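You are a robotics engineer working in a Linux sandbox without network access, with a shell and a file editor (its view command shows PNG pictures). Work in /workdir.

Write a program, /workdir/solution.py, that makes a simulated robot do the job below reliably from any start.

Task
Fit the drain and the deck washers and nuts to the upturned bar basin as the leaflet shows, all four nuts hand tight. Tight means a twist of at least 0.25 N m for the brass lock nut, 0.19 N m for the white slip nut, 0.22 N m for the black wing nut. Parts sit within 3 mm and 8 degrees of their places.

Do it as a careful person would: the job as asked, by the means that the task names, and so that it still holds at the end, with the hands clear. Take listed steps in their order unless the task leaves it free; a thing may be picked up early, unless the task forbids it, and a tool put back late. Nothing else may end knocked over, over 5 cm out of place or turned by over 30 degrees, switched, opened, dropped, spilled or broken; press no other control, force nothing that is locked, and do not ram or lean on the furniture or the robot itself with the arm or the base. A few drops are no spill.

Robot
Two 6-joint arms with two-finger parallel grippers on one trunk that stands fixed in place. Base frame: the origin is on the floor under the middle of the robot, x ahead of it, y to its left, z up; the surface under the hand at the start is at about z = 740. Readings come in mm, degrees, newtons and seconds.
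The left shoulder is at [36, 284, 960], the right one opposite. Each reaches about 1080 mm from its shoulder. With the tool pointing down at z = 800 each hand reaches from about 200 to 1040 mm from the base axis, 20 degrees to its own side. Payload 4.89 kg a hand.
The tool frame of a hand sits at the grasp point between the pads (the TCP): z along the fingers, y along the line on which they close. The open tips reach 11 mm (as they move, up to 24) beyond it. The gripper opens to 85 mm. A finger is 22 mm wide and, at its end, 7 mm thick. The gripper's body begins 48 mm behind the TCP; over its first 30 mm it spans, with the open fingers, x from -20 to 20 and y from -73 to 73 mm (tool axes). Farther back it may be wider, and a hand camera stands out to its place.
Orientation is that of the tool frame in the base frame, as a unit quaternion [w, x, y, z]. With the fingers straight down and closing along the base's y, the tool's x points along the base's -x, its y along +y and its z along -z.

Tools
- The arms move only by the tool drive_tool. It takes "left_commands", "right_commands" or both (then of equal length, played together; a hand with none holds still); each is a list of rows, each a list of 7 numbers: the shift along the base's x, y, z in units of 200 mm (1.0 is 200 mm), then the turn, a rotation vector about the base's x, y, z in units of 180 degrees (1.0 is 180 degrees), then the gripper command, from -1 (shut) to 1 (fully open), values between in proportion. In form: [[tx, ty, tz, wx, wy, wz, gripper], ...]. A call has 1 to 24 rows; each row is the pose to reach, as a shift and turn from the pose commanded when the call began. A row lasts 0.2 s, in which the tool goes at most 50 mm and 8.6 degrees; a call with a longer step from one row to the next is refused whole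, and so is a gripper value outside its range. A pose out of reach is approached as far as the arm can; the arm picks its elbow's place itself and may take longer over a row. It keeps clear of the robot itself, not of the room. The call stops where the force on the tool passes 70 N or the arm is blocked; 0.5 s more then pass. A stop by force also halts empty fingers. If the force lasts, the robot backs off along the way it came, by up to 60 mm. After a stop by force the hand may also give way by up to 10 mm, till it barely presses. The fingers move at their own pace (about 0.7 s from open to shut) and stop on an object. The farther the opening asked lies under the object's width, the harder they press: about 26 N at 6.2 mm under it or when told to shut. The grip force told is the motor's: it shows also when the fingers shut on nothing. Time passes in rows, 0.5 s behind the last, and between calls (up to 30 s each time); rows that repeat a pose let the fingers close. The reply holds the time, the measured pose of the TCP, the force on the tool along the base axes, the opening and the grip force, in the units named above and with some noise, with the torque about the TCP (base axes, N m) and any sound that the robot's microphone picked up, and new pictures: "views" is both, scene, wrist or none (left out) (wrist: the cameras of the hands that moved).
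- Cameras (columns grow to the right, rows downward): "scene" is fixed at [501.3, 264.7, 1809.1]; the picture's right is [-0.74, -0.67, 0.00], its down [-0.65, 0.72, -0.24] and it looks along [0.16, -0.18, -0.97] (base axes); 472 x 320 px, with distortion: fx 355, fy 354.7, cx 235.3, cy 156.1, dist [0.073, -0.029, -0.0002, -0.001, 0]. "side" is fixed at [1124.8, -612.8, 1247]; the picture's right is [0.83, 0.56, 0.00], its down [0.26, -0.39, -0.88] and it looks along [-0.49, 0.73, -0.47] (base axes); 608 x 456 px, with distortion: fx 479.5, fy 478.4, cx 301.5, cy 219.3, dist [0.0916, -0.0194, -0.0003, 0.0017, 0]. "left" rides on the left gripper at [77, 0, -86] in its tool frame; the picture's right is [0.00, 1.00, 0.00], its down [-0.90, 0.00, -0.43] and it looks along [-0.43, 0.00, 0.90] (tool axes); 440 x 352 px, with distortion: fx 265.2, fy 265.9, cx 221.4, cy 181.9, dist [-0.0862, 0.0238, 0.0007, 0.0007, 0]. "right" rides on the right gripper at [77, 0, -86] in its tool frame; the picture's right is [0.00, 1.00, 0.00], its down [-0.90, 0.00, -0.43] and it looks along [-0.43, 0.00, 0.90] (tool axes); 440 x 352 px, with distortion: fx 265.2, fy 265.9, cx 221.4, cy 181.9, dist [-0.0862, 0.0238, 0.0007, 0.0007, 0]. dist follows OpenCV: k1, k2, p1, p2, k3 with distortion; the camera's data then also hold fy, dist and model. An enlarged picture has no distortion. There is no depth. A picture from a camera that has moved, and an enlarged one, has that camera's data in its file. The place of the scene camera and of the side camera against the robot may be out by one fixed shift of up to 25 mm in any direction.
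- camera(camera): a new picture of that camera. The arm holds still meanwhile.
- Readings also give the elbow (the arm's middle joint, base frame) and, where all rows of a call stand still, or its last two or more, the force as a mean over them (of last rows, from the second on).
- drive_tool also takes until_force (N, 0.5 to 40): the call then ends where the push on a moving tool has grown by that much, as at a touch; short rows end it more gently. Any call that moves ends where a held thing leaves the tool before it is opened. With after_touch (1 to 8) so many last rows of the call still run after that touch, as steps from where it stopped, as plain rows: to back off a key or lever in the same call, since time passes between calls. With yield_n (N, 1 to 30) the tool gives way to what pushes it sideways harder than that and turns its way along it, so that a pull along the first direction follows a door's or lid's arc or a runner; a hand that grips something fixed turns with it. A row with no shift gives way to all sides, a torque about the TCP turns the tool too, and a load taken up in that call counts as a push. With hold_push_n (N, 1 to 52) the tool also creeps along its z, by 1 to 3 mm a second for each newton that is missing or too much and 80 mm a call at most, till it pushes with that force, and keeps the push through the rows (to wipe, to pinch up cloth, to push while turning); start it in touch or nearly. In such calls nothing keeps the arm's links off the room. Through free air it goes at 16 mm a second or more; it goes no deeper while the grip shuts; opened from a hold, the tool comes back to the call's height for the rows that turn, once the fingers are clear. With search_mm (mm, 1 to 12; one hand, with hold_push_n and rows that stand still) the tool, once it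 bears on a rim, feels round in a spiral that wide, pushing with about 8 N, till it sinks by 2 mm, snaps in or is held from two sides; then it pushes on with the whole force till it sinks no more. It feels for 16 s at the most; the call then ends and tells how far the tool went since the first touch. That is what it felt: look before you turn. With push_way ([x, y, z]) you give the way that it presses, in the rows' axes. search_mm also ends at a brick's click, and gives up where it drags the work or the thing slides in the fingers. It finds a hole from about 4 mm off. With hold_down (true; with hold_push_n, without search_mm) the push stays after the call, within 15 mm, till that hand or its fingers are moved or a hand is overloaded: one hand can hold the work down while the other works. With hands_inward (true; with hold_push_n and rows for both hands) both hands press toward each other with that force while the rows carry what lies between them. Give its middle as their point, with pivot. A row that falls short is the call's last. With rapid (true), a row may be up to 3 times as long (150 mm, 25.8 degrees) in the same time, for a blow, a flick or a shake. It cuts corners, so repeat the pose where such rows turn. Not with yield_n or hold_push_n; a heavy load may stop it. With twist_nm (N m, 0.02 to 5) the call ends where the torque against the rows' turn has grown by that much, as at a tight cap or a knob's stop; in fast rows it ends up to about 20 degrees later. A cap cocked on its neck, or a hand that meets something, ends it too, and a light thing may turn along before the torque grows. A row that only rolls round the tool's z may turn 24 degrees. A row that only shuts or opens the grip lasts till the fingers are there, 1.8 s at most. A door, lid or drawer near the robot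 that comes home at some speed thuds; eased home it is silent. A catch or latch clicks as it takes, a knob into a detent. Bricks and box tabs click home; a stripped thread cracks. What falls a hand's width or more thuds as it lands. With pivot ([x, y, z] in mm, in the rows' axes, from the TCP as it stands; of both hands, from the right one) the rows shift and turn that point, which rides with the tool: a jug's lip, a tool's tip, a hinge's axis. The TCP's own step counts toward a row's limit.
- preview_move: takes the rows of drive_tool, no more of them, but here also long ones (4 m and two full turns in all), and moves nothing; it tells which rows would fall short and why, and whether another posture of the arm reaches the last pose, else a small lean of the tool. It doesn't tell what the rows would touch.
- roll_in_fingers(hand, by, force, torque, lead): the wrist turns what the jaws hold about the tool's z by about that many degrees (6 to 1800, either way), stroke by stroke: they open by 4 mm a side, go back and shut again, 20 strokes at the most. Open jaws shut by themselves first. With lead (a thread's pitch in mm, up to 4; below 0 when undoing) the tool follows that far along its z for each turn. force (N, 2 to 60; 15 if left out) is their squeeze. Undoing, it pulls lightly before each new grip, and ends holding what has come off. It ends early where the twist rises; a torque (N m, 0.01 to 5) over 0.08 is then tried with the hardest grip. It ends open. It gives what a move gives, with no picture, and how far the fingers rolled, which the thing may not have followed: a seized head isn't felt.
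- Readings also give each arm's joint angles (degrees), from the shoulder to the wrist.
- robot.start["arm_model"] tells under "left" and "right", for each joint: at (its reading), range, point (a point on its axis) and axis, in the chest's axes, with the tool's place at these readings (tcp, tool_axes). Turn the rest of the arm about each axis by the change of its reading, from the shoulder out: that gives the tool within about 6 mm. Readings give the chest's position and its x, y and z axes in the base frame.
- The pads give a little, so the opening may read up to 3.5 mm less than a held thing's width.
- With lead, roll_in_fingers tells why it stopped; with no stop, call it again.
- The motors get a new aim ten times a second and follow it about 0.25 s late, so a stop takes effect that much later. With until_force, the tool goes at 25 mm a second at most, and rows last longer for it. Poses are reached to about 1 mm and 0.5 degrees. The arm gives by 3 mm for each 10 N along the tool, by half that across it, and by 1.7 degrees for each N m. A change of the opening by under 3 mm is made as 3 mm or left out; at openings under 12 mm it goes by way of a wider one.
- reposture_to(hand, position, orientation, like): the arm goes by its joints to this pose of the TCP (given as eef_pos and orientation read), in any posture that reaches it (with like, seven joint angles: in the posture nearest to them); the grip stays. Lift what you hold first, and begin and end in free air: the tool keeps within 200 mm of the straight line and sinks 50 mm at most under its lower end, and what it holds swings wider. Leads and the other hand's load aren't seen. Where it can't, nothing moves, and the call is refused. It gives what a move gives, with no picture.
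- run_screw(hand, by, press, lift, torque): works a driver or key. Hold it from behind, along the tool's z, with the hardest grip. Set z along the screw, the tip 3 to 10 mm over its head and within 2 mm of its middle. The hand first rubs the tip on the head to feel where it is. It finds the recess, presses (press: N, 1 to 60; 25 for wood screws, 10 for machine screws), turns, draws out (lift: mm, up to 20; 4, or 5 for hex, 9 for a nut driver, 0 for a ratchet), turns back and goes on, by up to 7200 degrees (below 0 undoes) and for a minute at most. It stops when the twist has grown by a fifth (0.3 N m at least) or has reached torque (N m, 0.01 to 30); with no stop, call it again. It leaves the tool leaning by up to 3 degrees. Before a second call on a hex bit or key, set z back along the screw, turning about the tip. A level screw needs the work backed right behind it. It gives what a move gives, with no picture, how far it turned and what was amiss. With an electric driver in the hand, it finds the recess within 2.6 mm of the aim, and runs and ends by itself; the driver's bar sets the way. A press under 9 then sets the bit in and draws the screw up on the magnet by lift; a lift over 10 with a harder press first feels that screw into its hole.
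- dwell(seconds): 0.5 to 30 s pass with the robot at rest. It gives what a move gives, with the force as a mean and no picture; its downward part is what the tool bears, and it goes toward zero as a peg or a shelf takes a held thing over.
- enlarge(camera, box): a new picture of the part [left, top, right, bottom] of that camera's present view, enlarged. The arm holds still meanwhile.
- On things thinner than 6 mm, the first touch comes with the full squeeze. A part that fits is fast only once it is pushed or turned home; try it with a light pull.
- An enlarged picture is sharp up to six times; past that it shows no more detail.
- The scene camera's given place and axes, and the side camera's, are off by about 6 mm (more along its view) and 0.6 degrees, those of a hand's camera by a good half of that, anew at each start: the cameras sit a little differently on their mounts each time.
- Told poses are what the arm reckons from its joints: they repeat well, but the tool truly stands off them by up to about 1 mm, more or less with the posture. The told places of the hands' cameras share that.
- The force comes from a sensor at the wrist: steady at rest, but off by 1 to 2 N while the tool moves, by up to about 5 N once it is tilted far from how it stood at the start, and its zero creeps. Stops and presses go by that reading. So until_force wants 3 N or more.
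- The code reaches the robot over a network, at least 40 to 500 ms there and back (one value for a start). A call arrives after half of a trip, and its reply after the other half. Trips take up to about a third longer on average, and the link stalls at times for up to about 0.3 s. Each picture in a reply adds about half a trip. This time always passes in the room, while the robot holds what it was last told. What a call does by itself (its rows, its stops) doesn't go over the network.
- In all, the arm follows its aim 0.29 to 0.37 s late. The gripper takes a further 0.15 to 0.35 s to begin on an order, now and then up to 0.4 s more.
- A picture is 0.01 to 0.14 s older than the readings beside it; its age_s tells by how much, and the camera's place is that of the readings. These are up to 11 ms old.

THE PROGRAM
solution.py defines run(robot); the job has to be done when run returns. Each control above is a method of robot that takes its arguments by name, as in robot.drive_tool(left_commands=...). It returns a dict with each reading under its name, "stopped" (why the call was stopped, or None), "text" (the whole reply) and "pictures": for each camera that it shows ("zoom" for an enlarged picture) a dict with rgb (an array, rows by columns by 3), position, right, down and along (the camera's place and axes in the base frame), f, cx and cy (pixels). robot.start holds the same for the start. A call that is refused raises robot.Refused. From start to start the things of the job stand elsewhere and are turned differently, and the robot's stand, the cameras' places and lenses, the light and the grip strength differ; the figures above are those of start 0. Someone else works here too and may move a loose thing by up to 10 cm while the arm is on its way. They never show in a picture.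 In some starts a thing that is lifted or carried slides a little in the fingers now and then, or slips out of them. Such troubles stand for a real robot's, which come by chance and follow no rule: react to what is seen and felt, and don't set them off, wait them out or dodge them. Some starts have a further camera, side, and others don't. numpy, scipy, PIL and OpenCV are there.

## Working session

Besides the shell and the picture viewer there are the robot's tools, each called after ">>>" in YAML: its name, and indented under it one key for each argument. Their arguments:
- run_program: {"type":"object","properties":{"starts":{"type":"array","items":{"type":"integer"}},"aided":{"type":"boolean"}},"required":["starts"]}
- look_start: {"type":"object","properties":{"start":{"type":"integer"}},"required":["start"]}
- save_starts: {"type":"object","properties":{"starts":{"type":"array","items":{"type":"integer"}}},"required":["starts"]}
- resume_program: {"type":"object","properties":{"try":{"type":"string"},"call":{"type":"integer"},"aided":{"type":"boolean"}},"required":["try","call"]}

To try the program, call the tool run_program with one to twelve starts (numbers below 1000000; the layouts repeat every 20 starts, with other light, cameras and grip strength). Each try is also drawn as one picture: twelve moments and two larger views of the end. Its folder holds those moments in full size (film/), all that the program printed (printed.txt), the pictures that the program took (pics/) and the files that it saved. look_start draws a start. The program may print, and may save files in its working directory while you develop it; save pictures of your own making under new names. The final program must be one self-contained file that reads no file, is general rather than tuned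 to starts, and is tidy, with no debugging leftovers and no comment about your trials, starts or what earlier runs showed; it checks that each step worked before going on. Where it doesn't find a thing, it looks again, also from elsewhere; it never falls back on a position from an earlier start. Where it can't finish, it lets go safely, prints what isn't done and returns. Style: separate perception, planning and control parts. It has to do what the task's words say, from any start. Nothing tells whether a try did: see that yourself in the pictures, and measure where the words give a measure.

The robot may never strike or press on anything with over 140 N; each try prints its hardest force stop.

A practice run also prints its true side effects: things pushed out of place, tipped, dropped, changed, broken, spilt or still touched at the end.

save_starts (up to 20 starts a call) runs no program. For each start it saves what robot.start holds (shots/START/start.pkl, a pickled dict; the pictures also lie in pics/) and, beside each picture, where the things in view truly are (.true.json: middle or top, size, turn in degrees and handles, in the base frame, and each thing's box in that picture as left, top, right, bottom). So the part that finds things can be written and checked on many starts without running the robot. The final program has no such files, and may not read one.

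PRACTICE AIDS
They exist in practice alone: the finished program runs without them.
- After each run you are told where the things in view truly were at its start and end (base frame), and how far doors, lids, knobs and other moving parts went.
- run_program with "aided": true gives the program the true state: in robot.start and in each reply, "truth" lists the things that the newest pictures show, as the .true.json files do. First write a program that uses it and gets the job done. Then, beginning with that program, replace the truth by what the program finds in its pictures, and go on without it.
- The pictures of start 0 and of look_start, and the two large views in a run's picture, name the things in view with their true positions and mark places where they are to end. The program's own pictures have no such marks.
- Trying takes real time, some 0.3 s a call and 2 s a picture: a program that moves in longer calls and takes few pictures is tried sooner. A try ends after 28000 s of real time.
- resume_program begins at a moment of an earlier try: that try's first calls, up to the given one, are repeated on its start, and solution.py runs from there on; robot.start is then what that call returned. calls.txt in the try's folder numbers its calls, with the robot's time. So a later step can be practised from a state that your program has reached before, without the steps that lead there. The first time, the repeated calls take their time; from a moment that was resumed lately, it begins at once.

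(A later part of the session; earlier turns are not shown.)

View /workdir/tmp/a.png

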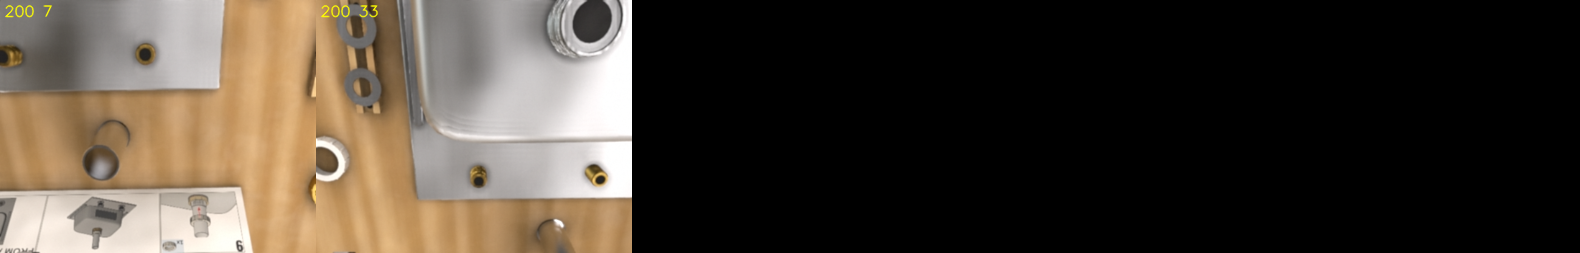

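```bash
cd /workdir && wc -l src/*.py && cat src/00_head.py src/10_geometry.py src/20_perception.py
```

```text
   89 src/00_head.py
   86 src/10_geometry.py
  361 src/20_perception.py
  406 src/30_planning.py
  146 src/40_control.py
  227 src/50_job.py
  387 src/60_fitter.py
   15 src/90_run.py
 1717 total
"""Fit the deck washers, the wing nuts and the drain to an upturned bar basin, as its leaflet shows.

The file has five parts: the catalogue of things, geometry, perception, planning and control,
and at the end the job that ties them together.  Lengths are in mm and angles in degrees.
"""
from collections import Counter
from contextlib import suppress
from dataclasses import dataclass, field
from functools import lru_cache
from itertools import chain, combinations, product

import cv2
import numpy as np
from scipy.optimize import least_squares
from scipy.spatial.transform import Rotation

# ======================================================================================
# Catalogue
# ======================================================================================

TABLE_Z = 740.0
RAIL_HEIGHT, RAIL_HALF_WIDTH = 12.0, 14.0

# The basin, about its drain: u runs toward the tap shanks, v across; heights are over the table.
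DECK_U, DECK_V, DECK_HEIGHT = (-123.0, 207.0), 160.0, 8.0
BOWL_U, BOWL_V, BOWL_HEIGHT = 102.0, 143.0, 128.0
SHANK_U, SHANK_V = 166.8, 75.0
THREAD_PITCH, THREAD_LENGTH = 2.0, 8.5
DRAIN_RIM = 3.0         # the rim stands this far over the bore

SEAT_TOLERANCE = 2.5
TWIST_AIM, TWIST_LEAST = 2.0, 1.35      # multiples of the twist at which a nut is tight


@dataclass(frozen=True, eq=False)
class Kind:
    """A round thing.  Its place is the middle of its top face."""
    name: str
    edges: tuple            # radii of the edges of the top face
    face: float             # a radius at which the face shows its colour
    tint: str
    height: float
    radius: float           # where it is widest
    width: float = 0.0      # where it is gripped
    depth: float = 0.0      # how far the finger tips go below the top face
    offset: float = 0.0     # how far from its middle it is gripped: a soft ring is taken by its wall
    touch: float = 0.0      # the opening at which both finger tips stand on its top face
    rail: float = 0.0       # how far the rail on which it is laid out may run to either side of it

    @property
    def lying_height(self):
        """How high over the table its top is before it is taken."""
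        return self.height + (RAIL_HEIGHT if self.rail else 0.0)


DECK_WASHER = Kind("steel deck washer", (21.0, 11.1), 16.0, "steel", 2.0, 21.0, 42.0, 6.0, touch=29.0, rail=45.0)
WING_NUT = Kind("black wing nut", (15.0, 10.9), 13.0, "black", 36.0, 22.0, 30.0, 16.0, touch=18.0)
GASKET = Kind("black drain gasket", (29.0, 23.45), 26.2, "black", 4.0, 29.0, 8.2, 4.0, 24.9, touch=49.5, rail=45.0)
RED_RING = Kind("red friction ring", (29.0, 23.5), 26.2, "red", 2.0, 29.0, 58.0, 6.0, touch=49.5, rail=110.0)
LOCK_NUT = Kind("brass lock nut", (28.5, 24.4), 26.4, "brass", 13.0, 29.5, 57.0, 9.5, touch=49.5)
TAIL_WASHER = Kind("white tailpiece washer", (15.0, 12.9), 14.0, "white", 12.0, 18.0, 30.0, 6.0)
TAILPIECE = Kind("chrome tailpiece", (18.4, 16.4), 17.4, "chrome", 100.0, 19.0, 37.0, 28.0)
SLIP_NUT = Kind("white slip nut", (27.0, 19.4), 23.2, "white", 17.0, 28.0, 54.0, 12.0, touch=45.0)
DRAIN = Kind("drain", (12.9,), 16.0, "steel bore", 161.0, 22.5)
SHANK = Kind("tap shank", (6.45,), 8.2, "brass bore", 36.0, 10.5)


@dataclass(frozen=True, eq=False)
class Step:
    """One line of the leaflet.  Heights are those of the part's foot over the table."""
    kind: Kind
    post: Kind              # what the part goes on to
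    entry: float            # where it meets that
    carry: float            # how far down the fingers have to take it at least
    seat: float             # where it ends
    twist: float = 0.0      # N m at which a nut is tight
    shank: int = 0          # on which of the two


LEAFLET = [Step(DECK_WASHER, SHANK, 36.0, 26.0, 8.0, shank=0),
           Step(DECK_WASHER, SHANK, 36.0, 26.0, 8.0, shank=1),
           Step(WING_NUT, SHANK, 36.0, 20.0, 10.0, 0.22, shank=0),
           Step(WING_NUT, SHANK, 36.0, 20.0, 10.0, 0.22, shank=1),
           Step(GASKET, DRAIN, 164.0, 172.0, 128.0),
           Step(RED_RING, DRAIN, 164.0, 142.0, 132.0),
           Step(LOCK_NUT, DRAIN, 164.0, 147.5, 134.0, 0.25),
           Step(TAIL_WASHER, DRAIN, 164.0, 163.0, 161.0),
           Step(TAILPIECE, TAIL_WASHER, 173.0, 167.0, 165.0),
           Step(SLIP_NUT, TAILPIECE, 265.0, 210.0, 154.5, 0.19)]

# ======================================================================================
# Geometry
# ======================================================================================

UP = np.array([0.0, 0.0, 1.0])


def unit(vector):
    vector = np.asarray(vector, float)
    return vector / np.linalg.norm(vector, axis=-1, keepdims=True)


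def rotation(rotvec):
    return cv2.Rodrigues(np.radians(np.asarray(rotvec, float)))[0]


def rotvec_of(matrix):
    return Rotation.from_matrix(matrix).as_rotvec(degrees=True)


def angle_between(a, b):
    return float(np.degrees(np.arctan2(np.linalg.norm(np.cross(a, b)), np.dot(a, b))))


def swing(a, b):
    """The smallest rotation that takes direction a to direction b."""
    normal = np.cross(a, b)
    if np.linalg.norm(normal) < 1e-9:
        return np.eye(3)
    return rotation(unit(normal) * angle_between(a, b))


def heading(vector):
    return float(np.degrees(np.arctan2(vector[1], vector[0])))


def direction(yaw):
    return np.array([np.cos(np.radians(yaw)), np.sin(np.radians(yaw)), 0.0])


def wrap(angle, period=360.0):
    return (angle + period / 2) % period - period / 2


def flat_distance(a, b):
    return float(np.hypot(a[0] - b[0], a[1] - b[1]))


def tool_axes(yaw, pitch=0.0):
    """The tool pointing down, its fingers raised by pitch toward yaw, its camera trailing."""
    return rotation(yaw * UP) @ rotation([0.0, -pitch, 0.0]) @ np.diag([-1.0, 1.0, -1.0])


@dataclass(frozen=True, eq=False)
class Pose:
    """A frame: its origin and its axes (as columns) in the base frame."""
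    p: np.ndarray
    R: np.ndarray

    def to_base(self, points):
        return np.asarray(points, float) @ self.R.T + self.p

    def to_local(self, points):
        return (np.asarray(points, float) - self.p) @ self.R

    def then(self, other):
        """The other pose, given in this frame, in the base frame."""
        return Pose(self.to_base(other.p), self.R @ other.R)

    def inverse(self):
        return Pose(-self.p @ self.R, self.R.T)

    def shifted(self, by):
        return Pose(self.p + by, self.R)

    def turned(self, matrix, about):
        return Pose(about + matrix @ (self.p - about), matrix @ self.R)

    def near(self, other):
        return np.linalg.norm(other.p - self.p) < 0.5 and np.linalg.norm(other.R - self.R) < 0.005

    @property
    def yaw(self):
        return heading(self.R[:, 1]) - 90.0


# ======================================================================================
# Perception
# ======================================================================================

@dataclass(eq=False)
class Ring:
    """A round thing as it was seen: the middle and the outward normal of its top face."""
    kind: Kind
    centre: np.ndarray
    axis: np.ndarray = field(default_factory=UP.copy)
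    support: float = 0.0    # the share of its edges that the picture shows
    wings: float = 0.0      # the heading of a wing nut's wings

    @property
    def foot(self):
        return self.centre - self.kind.height * self.axis

    @property
    def tilt(self):
        return angle_between(self.axis, UP)

    def circle(self, radius, count=96, below=0.0):
        """Points and tangents of a circle about its axis."""
        turn = np.linspace(0.0, 2 * np.pi, count, endpoint=False)
        frame = swing(UP, self.axis)
        spokes = np.c_[np.cos(turn), np.sin(turn), 0 * turn] @ frame.T
        return self.centre - below * self.axis + radius * spokes, np.cross(self.axis, spokes)


def told_pose(picture):
    """Where the robot says that the camera of this picture is."""
    left, _, right = np.linalg.svd(np.array([picture["right"], picture["down"], picture["along"]]).T)
    return Pose(np.array(picture["position"], float), left @ right)


class View:
    """An enlarged (hence undistorted) picture and the place of its camera."""

    def __init__(self, picture, correction=np.zeros(6)):
        self.told = told_pose(picture)
        self.focal = float(picture["f"])
        self.middle = np.array([picture["cx"], picture["cy"]], float)
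        self.rgb = np.asarray(picture["rgb"], np.float32)
        self.correct(correction)
        smooth = cv2.GaussianBlur(np.sqrt(self.rgb + 4.0), (0, 0), 1.0)
        self.slopes = [cv2.Sobel(smooth, cv2.CV_32F, dx, 1 - dx) / 8 for dx in (1, 0)]
        self.grain = max(0.012, float(np.median(np.linalg.norm(self.slopes[0], axis=2))))

    def correct(self, correction):
        """Apply a shift and a turn of the camera on its mount."""
        self.camera = Pose(self.told.to_base(correction[:3]), self.told.R @ rotation(correction[3:]))

    def project(self, points):
        local = self.camera.to_local(points)
        return local[..., :2] / np.maximum(local[..., 2:], 1.0) * self.focal + self.middle

    def on_level(self, pixels, z):
        """Where the rays of these pixels meet a level plane."""
        rays = np.c_[(np.asarray(pixels, float) - self.middle) / self.focal, np.ones(len(pixels))] @ self.camera.R.T
        return self.camera.p + rays * ((z - self.camera.p[2]) / np.minimum(rays[:, 2:], -0.2))

    def shows(self, pixels, margin=2.0):
        size = np.array(self.rgb.shape[1::-1]) - 1
        return np.all((pixels >= margin) & (pixels <= size - margin), axis=-1)

    def pixels_per_mm(self, point):
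        return self.focal / np.linalg.norm(point - self.camera.p)

    @staticmethod
    def sample(image, pixels):
        grid = np.ascontiguousarray(pixels, np.float32)
        values = cv2.remap(image, grid if grid.ndim == 3 else grid[None], None, cv2.INTER_LINEAR,
                           borderMode=cv2.BORDER_REPLICATE)
        return values if grid.ndim == 3 else values[0]

    def colour_at(self, points):
        return np.median(self.sample(self.rgb, self.project(points)), axis=0) + 2.0

    def slope_along(self, pixels, normals):
        """The colour gradient at these pixels, in the given directions."""
        return sum(self.sample(self.slopes[i], pixels) * normals[..., i, None] for i in range(2))

    def outline(self, ring):
        """Pixels of the ring's edges, and the edges' normals in the picture.  On a thin ring of
        one even colour, a wall that faces the camera shows its lower edge and not its upper."""
        points, tangents = map(np.vstack, zip(*(ring.circle(radius) for radius in ring.kind.edges)))
        if ring.kind.rail and ring.kind.tint != "steel":
            outward = np.repeat([1.0, -1.0], len(points) // 2)
            facing = outward * (np.cross(tangents, ring.axis) * unit(self.camera.p - points)).sum(axis=1)
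            points = points - np.clip(facing / 0.02, 0.0, 1.0)[:, None] * ring.kind.height * ring.axis
        pixels = self.project(points)
        along = unit(self.project(points + 0.01 * tangents) - pixels + 1e-12)
        return pixels, np.c_[along[:, 1], -along[:, 0]]


def edge_points(view, ring, reach):
    """For points round the ring's edges, the strongest edge within reach (pixels) in the picture."""
    pixels, normals = view.outline(ring)
    steps = np.linspace(-reach, reach, 21)
    strength = np.linalg.norm(view.slope_along(pixels[:, None] + steps[:, None] * normals[:, None],
                                               normals[:, None]), axis=2)
    peaks = (strength[:, 1:-1] >= strength[:, :-2]) & (strength[:, 1:-1] > strength[:, 2:])
    best = np.argmax(peaks * strength[:, 1:-1] * (1 - 0.5 * (steps[1:-1] / reach) ** 2), axis=1) + 1
    rows = np.arange(len(pixels))
    before, peak, after = (strength[rows, best + k] for k in (-1, 0, 1))
    offset = steps[best] + (steps[1] - steps[0]) * 0.5 * (before - after) / np.minimum(before - 2 * peak + after, -1e-9)
    found = pixels + np.clip(offset, -reach, reach)[:, None] * normals
    across = np.linalg.norm(view.slope_along(found, normals[:, ::-1] * [1, -1]), axis=1)
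    good = peaks[rows, best - 1] & (peak > 2.5 * view.grain) & (across < 0.6 * peak) & view.shows(pixels, reach)
    return found, normals, good


def edge_misses(view, ring, edges):
    found, normals, good = edges
    return ((view.outline(ring)[0] - found) * normals).sum(axis=1)[good]


def fit_ring(view, guess, level_doubt=5.0, tilt_doubt=0.01, reach=1.5):
    """Pull a ring onto its edges in the picture.  The doubts say how far its height (along its
    axis) and its tilt may be from the guess; reach (mm) how far its edges may be."""
    frame = swing(UP, guess.axis)
    scale = view.pixels_per_mm(guess.centre)
    noise = max(0.4, 0.1 * scale)

    def ring_at(x):
        return Ring(guess.kind, guess.centre + frame @ x[:3], frame @ rotation([x[3], x[4], 0.0]) @ UP)

    x = np.zeros(5)
    prior = np.diag(1 / np.array([20.0, 20.0, level_doubt, tilt_doubt, tilt_doubt]) ** 2)
    for share in (1.0, 1.0, 0.7, 0.5, 0.4):
        window = max(2.0, reach * share * scale)
        edges = edge_points(view, ring_at(x), window)
        if edges[2].sum() < 12:
            return Ring(guess.kind, guess.centre, guess.axis)
        misses = edge_misses(view, ring_at(x), edges)
        jacobian = np.array([edge_misses(view, ring_at(x + 0.01 * e), edges) - misses for e in np.eye(5)]).T / 0.01
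        step = np.zeros(5)
        for width in (0.5 * window, 0.25 * window, max(noise, 0.15 * window)):
            weights = 0.1 / noise ** 2 / (1 + ((misses + jacobian @ step) / width) ** 2) ** 2
            step = -np.linalg.solve(jacobian.T @ (weights[:, None] * jacobian) + prior,
                                    jacobian.T @ (weights * misses) + prior @ x)
        x = x + step
    ring = ring_at(x)
    edges = edge_points(view, ring, max(2.0, 0.6 * scale))
    ring.support = float(np.sum(np.abs(edge_misses(view, ring, edges)) < max(0.7, 0.3 * scale)) / len(edges[2]))
    return ring


def tint_matches(view, ring):
    """Whether the ring's face has the colour of its kind."""
    kind = ring.kind
    red, green, blue = view.colour_at(ring.circle(kind.face, 48)[0])
    around = view.colour_at(ring.circle(kind.radius + 7.0, 48)[0])[1]
    bore = view.colour_at(ring.circle(0.7 * kind.edges[-1], 48)[0])
    grey = blue > 0.72 * red
    yellow = blue < 0.65 * green and red < 1.7 * green
    dark_bore = bore[1] < 0.7 * green and bore[2] > 0.65 * bore[0]
    return {"black": grey and green < 0.75 * around,
            "white": grey and green > 0.85 * around,
            "steel": grey and green > 0.4 * around,
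            "red": red > 1.6 * green and blue > 0.55 * green,
            "brass": yellow,
            "chrome": bore[1] < 1.1 * around,
            "steel bore": grey and dark_bore,
            "brass bore": yellow and dark_bore}[kind.tint]


def ring_peaks(view, guess, span, count):
    """Places in the guess's plane, within span of it, where the picture has edges like the ring's."""
    cell = float(np.clip(0.8 / view.pixels_per_mm(guess.centre), 0.35, 0.9))
    half = int((span + guess.kind.edges[0] + 3) / cell)
    frame = swing(UP, guess.axis)
    across, down = np.meshgrid(*[np.arange(-half, half + 1) * cell] * 2)
    pixels = view.project(guess.centre + across[..., None] * frame[:, 0] + down[..., None] * frame[:, 1])
    plane = cv2.GaussianBlur(np.sqrt(view.sample(view.rgb, pixels) + 4.0), (0, 0), 0.9)
    dx, dy = (cv2.Sobel(plane, cv2.CV_32F, i, 1 - i) / 8 for i in (1, 0))
    doubled = np.dstack([(dx * dx - dy * dy).sum(axis=2), 2 * (dx * dy).sum(axis=2)])
    doubled *= (view.shows(pixels) / (np.linalg.norm(doubled, axis=2) + (3 * view.grain) ** 2))[..., None]

    size = int((guess.kind.edges[0] + 3) / cell)
    x, y = np.meshgrid(*[np.arange(-size, size + 1) * cell] * 2)
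    band = sum(np.exp(-0.5 * ((np.hypot(x, y) - radius) / 0.5) ** 2) / radius for radius in guess.kind.edges)
    turn = 2 * np.arctan2(y, x)
    score = sum(cv2.filter2D(doubled[..., i], -1, (band * wave(turn) / band.sum()).astype(np.float32))
                for i, wave in enumerate((np.cos, np.sin)))
    score[np.hypot(across, down) > span] = 0
    rings = []
    for _ in range(count):
        row, column = np.unravel_index(np.argmax(score), score.shape)
        if score[row, column] < 0.2:
            break
        centre = guess.centre + across[row, column] * frame[:, 0] + down[row, column] * frame[:, 1]
        rings.append(Ring(guess.kind, centre, guess.axis, float(score[row, column])))
        cv2.circle(score, (int(column), int(row)), int(0.4 * guess.kind.edges[0] / cell), 0, -1)
    return rings


def find_rings(view, guess, span, count=1, level_doubt=6.0, tilt_doubt=8.0):
    """Rings of the guess's kind near it, the clearest first.  Their support is the mean of how
    well the template matched and how much of their edges the fit found."""
    rings = []
    for peak in ring_peaks(view, guess, span, count + 2):
        if peak.support < 0.4 or not tint_matches(view, peak):
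            continue
        ring = fit_ring(view, peak, level_doubt, tilt_doubt)
        ring.support = (ring.support + peak.support) / 2
        if view.shows(view.outline(ring)[0]).mean() > 0.85 and tint_matches(view, ring):
            rings.append(ring)
    return apart(rings)[:count]


def apart(rings):
    """The clearest of the rings that are too near each other to be different things."""
    kept = []
    for ring in sorted(rings, key=lambda r: -r.support):
        if all(flat_distance(ring.centre, other.centre) > 25.0 for other in kept):
            kept.append(ring)
    return kept


def measure_ring(view, guess, span=12.0, level_doubt=3.0, tilt_doubt=0.01, any_tint=False):
    """The ring in a close picture, or None.  Unless its level is sure, its template is tried at
    several distances; where it is found at about the guess's level, it is drawn toward that level."""
    sure = level_doubt < 1.0
    sight = unit(guess.centre - view.camera.p)
    step = 0.5 * np.linalg.norm(guess.centre - view.camera.p) / guess.kind.edges[0]
    best = None
    for farther in (0.0,) if sure else (0.0, step, -step, 2.2 * step, -2.2 * step):
        for peak in ring_peaks(view, Ring(guess.kind, guess.centre + farther * sight, guess.axis), span, 2):
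            ring = fit_ring(view, peak, level_doubt if sure else 20.0, tilt_doubt, reach=1.0)
            if (any_tint or tint_matches(view, ring)) and (best is None or ring.support > best.support):
                best = ring
        if best is not None and best.support > 0.7:
            break
    if best is None or best.support < 0.4:
        return None
    sight = best.centre - view.camera.p
    level = best.centre + sight * ((guess.centre - best.centre) @ best.axis) / (sight @ best.axis)
    if np.linalg.norm(level - best.centre) < 0.5 * step:
        return fit_ring(view, Ring(best.kind, level, best.axis), level_doubt, tilt_doubt, reach=0.6)
    return best


def calibrate_camera(views, rings, level):
    """The shift and turn of a hand camera on its mount that make one ring, seen from several poses
    of the hand, stand in one place at about this level.  Gives them, the place and the worst miss."""
    seen = [view.camera.to_local(ring.centre) for view, ring in zip(views, rings)]

    def misses(x):
        found = []
        for view, local in zip(views, seen):
            view.correct(x[:6])
            miss = swing(local, UP) @ (view.camera.to_local(x[6:]) - local)
            found.append(miss * [1.0, 1.0, 50.0 / np.linalg.norm(local)])
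        return np.array(found)

    def residuals(x):
        return np.r_[misses(x).ravel() / 0.3, x[:3] / 4.0, x[3:6] / 0.5, (x[8] - level) / 0.6]

    x = least_squares(residuals, np.r_[np.zeros(6), rings[-1].centre], loss="soft_l1", f_scale=2.0).x
    return x[:6], x[6:], float(np.linalg.norm(misses(x), axis=1).max())


def wing_heading(view, nut):
    """The heading of a wing nut's wings, and how clearly they show."""
    level = Ring(nut.kind, nut.centre - 2.5 * nut.axis, nut.axis)
    shade = np.mean([view.sample(view.rgb, view.project(level.circle(radius, 120)[0]))[:, 1]
                     for radius in (18.0, 19.0, 20.0)], axis=0)
    lighter = np.maximum(shade[:60], shade[60:])
    dark = np.clip(1 - lighter / np.median(lighter), 0.0, None) ** 2
    spokes = level.circle(1.0, 120)[0][:60] - level.centre
    doubled = dark @ np.exp(2j * np.arctan2(spokes[:, 1], spokes[:, 0]))
    return float(np.degrees(np.angle(doubled)) / 2), float(np.sqrt(dark.max()))


def rail_heading(view, ring):
    """The heading of the straight edges under a ring: that of the rail on which it lies."""
    across, down = np.meshgrid(*[np.arange(-45.0, 45.0, 0.5)] * 2)
    pixels = view.project(ring.foot + np.dstack([across, down, 0 * across]))
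    plane = cv2.GaussianBlur(np.sqrt(view.sample(view.rgb, pixels) + 4.0), (0, 0), 1.2)
    slope = (cv2.Sobel(plane, cv2.CV_32F, 1, 0) + 1j * cv2.Sobel(plane, cv2.CV_32F, 0, 1)).sum(axis=2)
    radius = np.hypot(across, down)
    clear = (radius > ring.kind.edges[0] + 4) | (radius < ring.kind.edges[-1] - 4)
    votes = np.abs(slope) * (clear & view.shows(pixels) & (radius < 45))
    turn = np.degrees(np.angle(slope))
    tally = [(votes * (np.abs(wrap(turn - normal, 180.0)) < 4)).sum() for normal in range(0, 180, 2)]
    return float(wrap(2 * np.argmax(tally) + 90.0, 180.0))


def find_parts(view, floor, kinds):
    """Spots in a wide picture where a ring of these kinds may stand upright: for each, the rings
    that it may be, the clearest first."""
    height, width = view.rgb.shape[:2]
    found = []
    for kind in kinds:
        corners = view.on_level([[0, 0], [width, 0], [0, height], [width, height]], floor + kind.lying_height)
        middle = corners.mean(axis=0)
        span = min(300.0, np.linalg.norm(corners - middle, axis=1).max())
        found += [ring for ring in find_rings(view, Ring(kind, middle), span, 2) if ring.support > 0.42]
    spots = []
    for ring in sorted(found, key=lambda r: -r.support):
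        near = 8.0 * view.pixels_per_mm(ring.centre)
        same = [spot for spot in spots if np.linalg.norm(view.project(ring.centre) - view.project(spot[0].centre)) < near]
        if same:
            same[0].append(ring)
        else:
            spots.append([ring])
    return spots


def unchanged(before, after):
    """Whether two lists of rings show the same things in the same places."""
    return len(before) == len(after) and all(
        any(old.kind is new.kind and np.linalg.norm(old.centre - new.centre) < 9.0 for new in after) for old in before)


def match_layout(points, sightings):
    """The shift and turn on the table that take most points on to one of their sightings, or None."""
    best, most = None, 1.0
    for i, j in combinations(range(len(points)), 2):
        for a, b in product(sightings[i], sightings[j]):
            turn = wrap(heading(b - a) - heading(points[j] - points[i]))
            matrix = rotation(turn * UP)
            move = Pose(((a + b) - matrix @ (points[i] + points[j])) * [0.5, 0.5, 0.0], matrix)
            hits = sum(any(flat_distance(move.to_base(point), seen) < 6.0 for seen in found)
                       for point, found in zip(points, sightings))
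            if hits - abs(turn) / 60.0 > most:
                best, most = move, hits - abs(turn) / 60.0
    return best


class TableMap:
    """Which cells of the table's plane were in view, and which of them showed bare wood."""
    CELL = 5.0

    def __init__(self, level):
        x, y = np.meshgrid(np.arange(350.0, 1200.0, self.CELL), np.arange(-800.0, 800.0, self.CELL))
        self.cells = np.dstack([x, y, np.full_like(x, level)])
        self.seen, self.bare = np.zeros((2, *x.shape), bool)

    def enter(self, view):
        pixels = view.project(self.cells)
        smooth = cv2.blur(view.rgb, (3, 3)) + 4.0
        greyness = smooth[..., 2] / smooth[..., 0]
        limit = np.clip(1.4 * np.percentile(greyness, 8), 0.6, 0.85)
        self.seen |= view.shows(pixels)
        self.bare |= view.shows(pixels) & (view.sample(greyness, pixels) < limit)

    def clear_cells(self, radius):
        """The cells with bare table this far round them."""
        room = cv2.distanceTransform(self.bare.astype(np.uint8), cv2.DIST_L2, 5) * self.CELL
        return self.cells[::3, ::3][room[::3, ::3] > radius]

    def covered_patch(self, within):
        """The cells of the largest broad patch, within this mask, where something covers the table."""
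        covered = cv2.morphologyEx((self.seen & ~self.bare & within).astype(np.uint8), cv2.MORPH_OPEN, np.ones((15, 5)))
        count, labels, stats, _ = cv2.connectedComponentsWithStats(covered)
        if count < 2:
            return None
        return self.cells[labels == 1 + np.argmax(stats[1:, cv2.CC_STAT_AREA])]
```

```bash
cd /workdir && cat src/50_job.py
```

```text
# ======================================================================================
# The job
# ======================================================================================

PART_COUNTS = Counter(step.kind for step in LEAFLET)
WIDE_BOX = (96, 30, 346, 230)                   # the part of a hand's picture that its fingers leave free
WIDE_AIM = np.array([-26.0, 0.0, 311.0])        # where the middle of that part looks, in the tool frame
PATCHES = [(x, y) for y, xs in ((170, (590, 860)), (470, (860, 590)), (-470, (590, 860)), (-170, (860, 590)))
           for x in xs]
MORE_PATCHES = [(x, y) for y, xs in ((0, (720, 520, 930)), (320, (930, 720, 520)), (600, (560, 780)),
                                     (-320, (520, 720, 930)), (-600, (780, 560))) for x in xs]


class Workbench:
    """The two arms and what they know of the table: moving about and looking."""

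    def __init__(self, robot):
        self.arms = [Arm(robot, side) for side in ("left", "right")]
        self.scene = Scene()
        self.table = TableMap(self.scene.floor)
        self.posts = []         # sightings of the drain and the shanks, until the basin is known
        self.uncorrected = []   # an arm, a view and a ring each, seen before that arm was calibrated

    def travel(self, arm, goal):
        """Take an arm to goal, round whatever stands in the way.  The other arm makes room first."""
        for other in self.arms:
            if other is not arm:
                self.park(other)
        self._route(arm, goal)

    def _route(self, arm, goal):
        route = plan_route(self.scene, arm.kinematics, arm.aim, goal, arm.points())
        if route is None:
            raise Trouble(f"the {arm.side} arm has no free way")
        poses, last = [], arm.aim
        for corner, laps in route[:2]:
            if laps or not last.near(corner):
                poses += line(last, corner, laps=laps) + [corner]
            last = corner
        if poses:
            arm.move_through(poses[:-1])
        if not last.near(goal):
            arm.creep(goal)

    def park(self, arm):
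        place = np.array([430.0, np.copysign(430.0, arm.kinematics.base[1]), self.scene.floor + 350.0])
        if np.linalg.norm(arm.aim.p - place) > 10.0:
            self._route(arm, Pose(place, tool_axes(0.0)))

    def arms_by_nearness(self, point):
        return sorted(self.arms, key=lambda arm: flat_distance(arm.kinematics.base, point))

    def wide_look(self, point, height=10.0):
        """A wide picture of the table round a point, and the arm that took it; or None."""
        target = np.r_[point[:2], self.scene.floor + height]
        arms = sorted(self.arms_by_nearness(target), key=lambda arm: arm.held is not None)
        for arm, pitch, yaw in product(arms, (0.0, 8.0, 16.0, 24.0, 32.0), (0.0, 25.0, -25.0)):
            pose = hand_at(target, tool_axes(yaw, pitch), WIDE_AIM)
            if arm.kinematics.reaches([pose]) and self.scene.clearance([pose], arm.points()) > 22.0:
                self.travel(arm, pose)
                if arm.held is None and arm.asked_gap < FULL_GAP:
                    arm.set_gap(FULL_GAP)
                return arm, arm.snap(WIDE_BOX)
        return None

    def scan(self, point):
        """Look over the table round a point, and bring the scene up to date with what is there."""
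        look = self.wide_look(point)
        if look is None:
            return
        arm, view = look
        self.table.enter(view)
        kinds = [kind for kind in PART_COUNTS if self.unfitted(kind)] + ([] if self.scene.drain else [DRAIN, SHANK])
        spots = [spot for spot in find_parts(view, self.scene.floor, kinds)
                 if all(ring_distance(other, spot[0].centre[None])[0] > 8.0 for other in self.scene.fitted)]
        for known in self.scene.loose + self.posts:
            again = [spot for spot in spots for ring in spot
                     if ring.kind is known.kind and flat_distance(ring.centre, known.centre) < 9.0]
            if again:
                spots.remove(again[0])
            elif known in self.scene.loose and view.shows(view.outline(known)[0], 6.0).all() \
                    and sees(self.scene, arm.pose, known):
                self.scene.loose.remove(known)
                spots.append([known])
        for spot in spots:
            self.confirm(arm, spot)

    def confirm(self, arm, guesses):
        """Tell from a closer picture which of these rings is at a spot, and enter it in the scene."""
        view = arm.look_at(guesses[0].centre, guesses[0].kind.radius + 24.0)
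        rings = [measure_ring(view, guess, 10.0, 4.0, 15.0 if len(guess.kind.edges) > 1 else 0.01) for guess in guesses]
        debug("confirm", [(guess.kind.name, guess.support, ring and (ring.centre, ring.tilt, ring.support)) for guess, ring in zip(guesses, rings)])
        rings = [ring for ring in rings if ring is not None and ring.support > (0.65 if ring.kind is TAILPIECE else 0.45)]
        if not rings:
            return
        ring = max(rings, key=lambda r: r.support)
        things = self.posts if ring.kind in (DRAIN, SHANK) else self.scene.loose
        things[:] = [other for other in things
                     if other.kind is not ring.kind or flat_distance(other.centre, ring.centre) > 25.0] + [ring]
        if not arm.correction.any():
            self.uncorrected.append((arm, view, ring))
        if ring.kind is WING_NUT:
            ring.wings = wing_heading(view, ring)[0]
        if ring.kind.rail and abs(ring.foot[2] - self.scene.floor - RAIL_HEIGHT) < 8.0 \
                and all(flat_distance(other.centre, ring.centre) > 20.0 for other, _ in self.scene.rails):
            self.scene.rails.append((ring, rail_heading(view, ring)))

    def unfitted(self, kind):
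        return PART_COUNTS[kind] - sum(ring.kind is kind for ring in self.scene.fitted)

    def missing(self):
        known = self.scene.loose + [arm.held for arm in self.arms if arm.held is not None]
        return [kind for kind in PART_COUNTS if sum(ring.kind is kind for ring in known) < self.unfitted(kind)]

    def search(self, near):
        """Look for the parts that are missing, first round the given point and then everywhere."""
        around = [near[:2] + 100.0 * direction(yaw)[:2] for yaw in (90.0, 0.0, -90.0, 180.0)]
        rest = sorted(PATCHES + MORE_PATCHES, key=lambda patch: flat_distance(patch, near))
        for point in [near] + around + rest:
            if not self.missing():
                return
            self.scan(point)

    def place_basin(self):
        """Take a drain and two shanks that stand as they do on the basin, if such were seen."""
        drains, shanks = ([ring for ring in self.posts if ring.kind is kind] for kind in (DRAIN, SHANK))
        for drain, pair in product(drains, combinations(shanks, 2)):
            if abs(flat_distance(pair[0].centre, pair[1].centre) - 2 * SHANK_V) < 15.0 and all(
                    abs(flat_distance(drain.centre, shank.centre) - np.hypot(SHANK_U, SHANK_V)) < 15.0 for shank in pair):
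                self.scene.drain, self.scene.shanks, self.posts = drain, list(pair), []
                return

    def place_leaflet(self):
        """The leaflet is the broad thing that covers the table behind the basin."""
        cells = self.table.cells.reshape(-1, 3)
        ahead, aside = (cells - self.scene.drain.centre)[:, :2].T
        behind = (self.scene.distances(cells) > 20.0) & (ahead > 100.0) & (np.abs(aside) < 380.0)
        patch = self.table.covered_patch(behind.reshape(self.table.seen.shape))
        if patch is not None:
            front = patch[patch[:, 0] < patch[:, 0].min() + 90.0]
            self.scene.leaflet = (front[:, 0].min(), front[:, 1].min(), front[:, 1].max())

    def survey(self):
        """Find the basin, the leaflet and all the parts."""
        for number, patch in enumerate(PATCHES + MORE_PATCHES):
            if number >= len(PATCHES) and self.scene.drain and not self.missing():
                break
            self.scan(patch)
            if not self.scene.drain:
                self.place_basin()
        if not self.scene.drain:
            raise Trouble("the basin was not found")
        self.place_leaflet()

    def calibrate(self, arm):
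        """Find how the hand's camera sits on its mount, from several views of one ring."""
        def merit(ring):
            return ring.support - abs(flat_distance(ring.centre, arm.kinematics.base) - 600.0) / 1000.0

        rings = [ring for ring in self.scene.loose if ring.kind in (DECK_WASHER, SLIP_NUT, RED_RING, GASKET, WING_NUT)
                 and ring.tilt < 8.0] + [self.scene.drain]
        for guess in sorted(rings, key=merit, reverse=True):
            poses = calibration_poses(self.scene, arm.kinematics, guess, arm.points())
            if poses is None:
                continue
            views, found = [], []
            for pose in poses:
                self.travel(arm, pose)
                view = arm.look_at(guess.centre, guess.kind.edges[0] + 14.0)
                ring = measure_ring(view, Ring(guess.kind, guess.centre), 16.0, 20.0)
                if ring is None:
                    break
                views.append(view)
                found.append(ring)
            else:
                correction, centre, miss = calibrate_camera(views, found, self.scene.floor + guess.kind.lying_height)
                debug("calibrated", arm.side, guess.kind.name, correction, centre, miss)
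                if miss < 1.3:
                    self.apply_correction(arm, correction)
                    return
        raise Trouble(f"the {arm.side} camera could not be calibrated")

    def apply_correction(self, arm, correction):
        """Correct a camera, and with it the places of the things that it has seen so far."""
        arm.correction = correction
        for _, view, ring in (entry for entry in self.uncorrected if entry[0] is arm):
            local = view.camera.to_local(ring.centre)
            view.correct(correction)
            ring.centre = view.camera.to_base(local)
            level = self.scene.floor + ring.kind.lying_height
            if ring.kind in (DRAIN, SHANK) or abs(ring.centre[2] - level) < 4.0:
                ring.centre = view.on_level([view.project(ring.centre)], level)[0]

    def close_look(self, ring, arms, level_doubt=3.0, tilt_doubt=0.01):
        """The ring as one of these arms sees it from close by, or None; up to three views are tried."""
        tries = 0
        for arm in arms:
            yaws = [wrap(arm.aim.yaw + turn) for turn in by_size(150.0, 50.0)]
            for pose in looking_poses(self.scene, arm.kinematics, ring, arm.points(), yaws):
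                self.travel(arm, pose)
                view = arm.look_at(ring.centre, ring.kind.edges[0] + 14.0)
                seen = measure_ring(view, ring, 12.0, level_doubt, tilt_doubt, any_tint=True)
                if seen is not None and seen.support > 0.5:
                    if ring.kind is WING_NUT:
                        seen.wings = wing_heading(view, seen)[0]
                    return seen
                tries += 1
                if tries == 3:
                    return None
        return None

    def refind_basin(self):
        """Look where the basin stands now, and move there what is known of it."""
        scene = self.scene
        caps = [scene.cap_of(post) for post in [scene.drain] + scene.shanks]
        sightings = []
        for cap in caps:
            look = self.wide_look(cap.centre, min(150.0, cap.centre[2] - scene.floor))
            rings = find_rings(look[1], Ring(cap.kind, cap.centre), 130.0, 3, 2.0, 0.01) if look else []
            sightings.append([ring.centre for ring in rings])
        move = match_layout([cap.centre for cap in caps], sightings)
        debug("basin", move and (move.p, move.yaw), sightings)
        if move is None:
            raise Trouble("the basin was not found again")
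        for ring in [scene.drain] + scene.shanks + scene.fitted:
            ring.centre = move.to_base(ring.centre)
```

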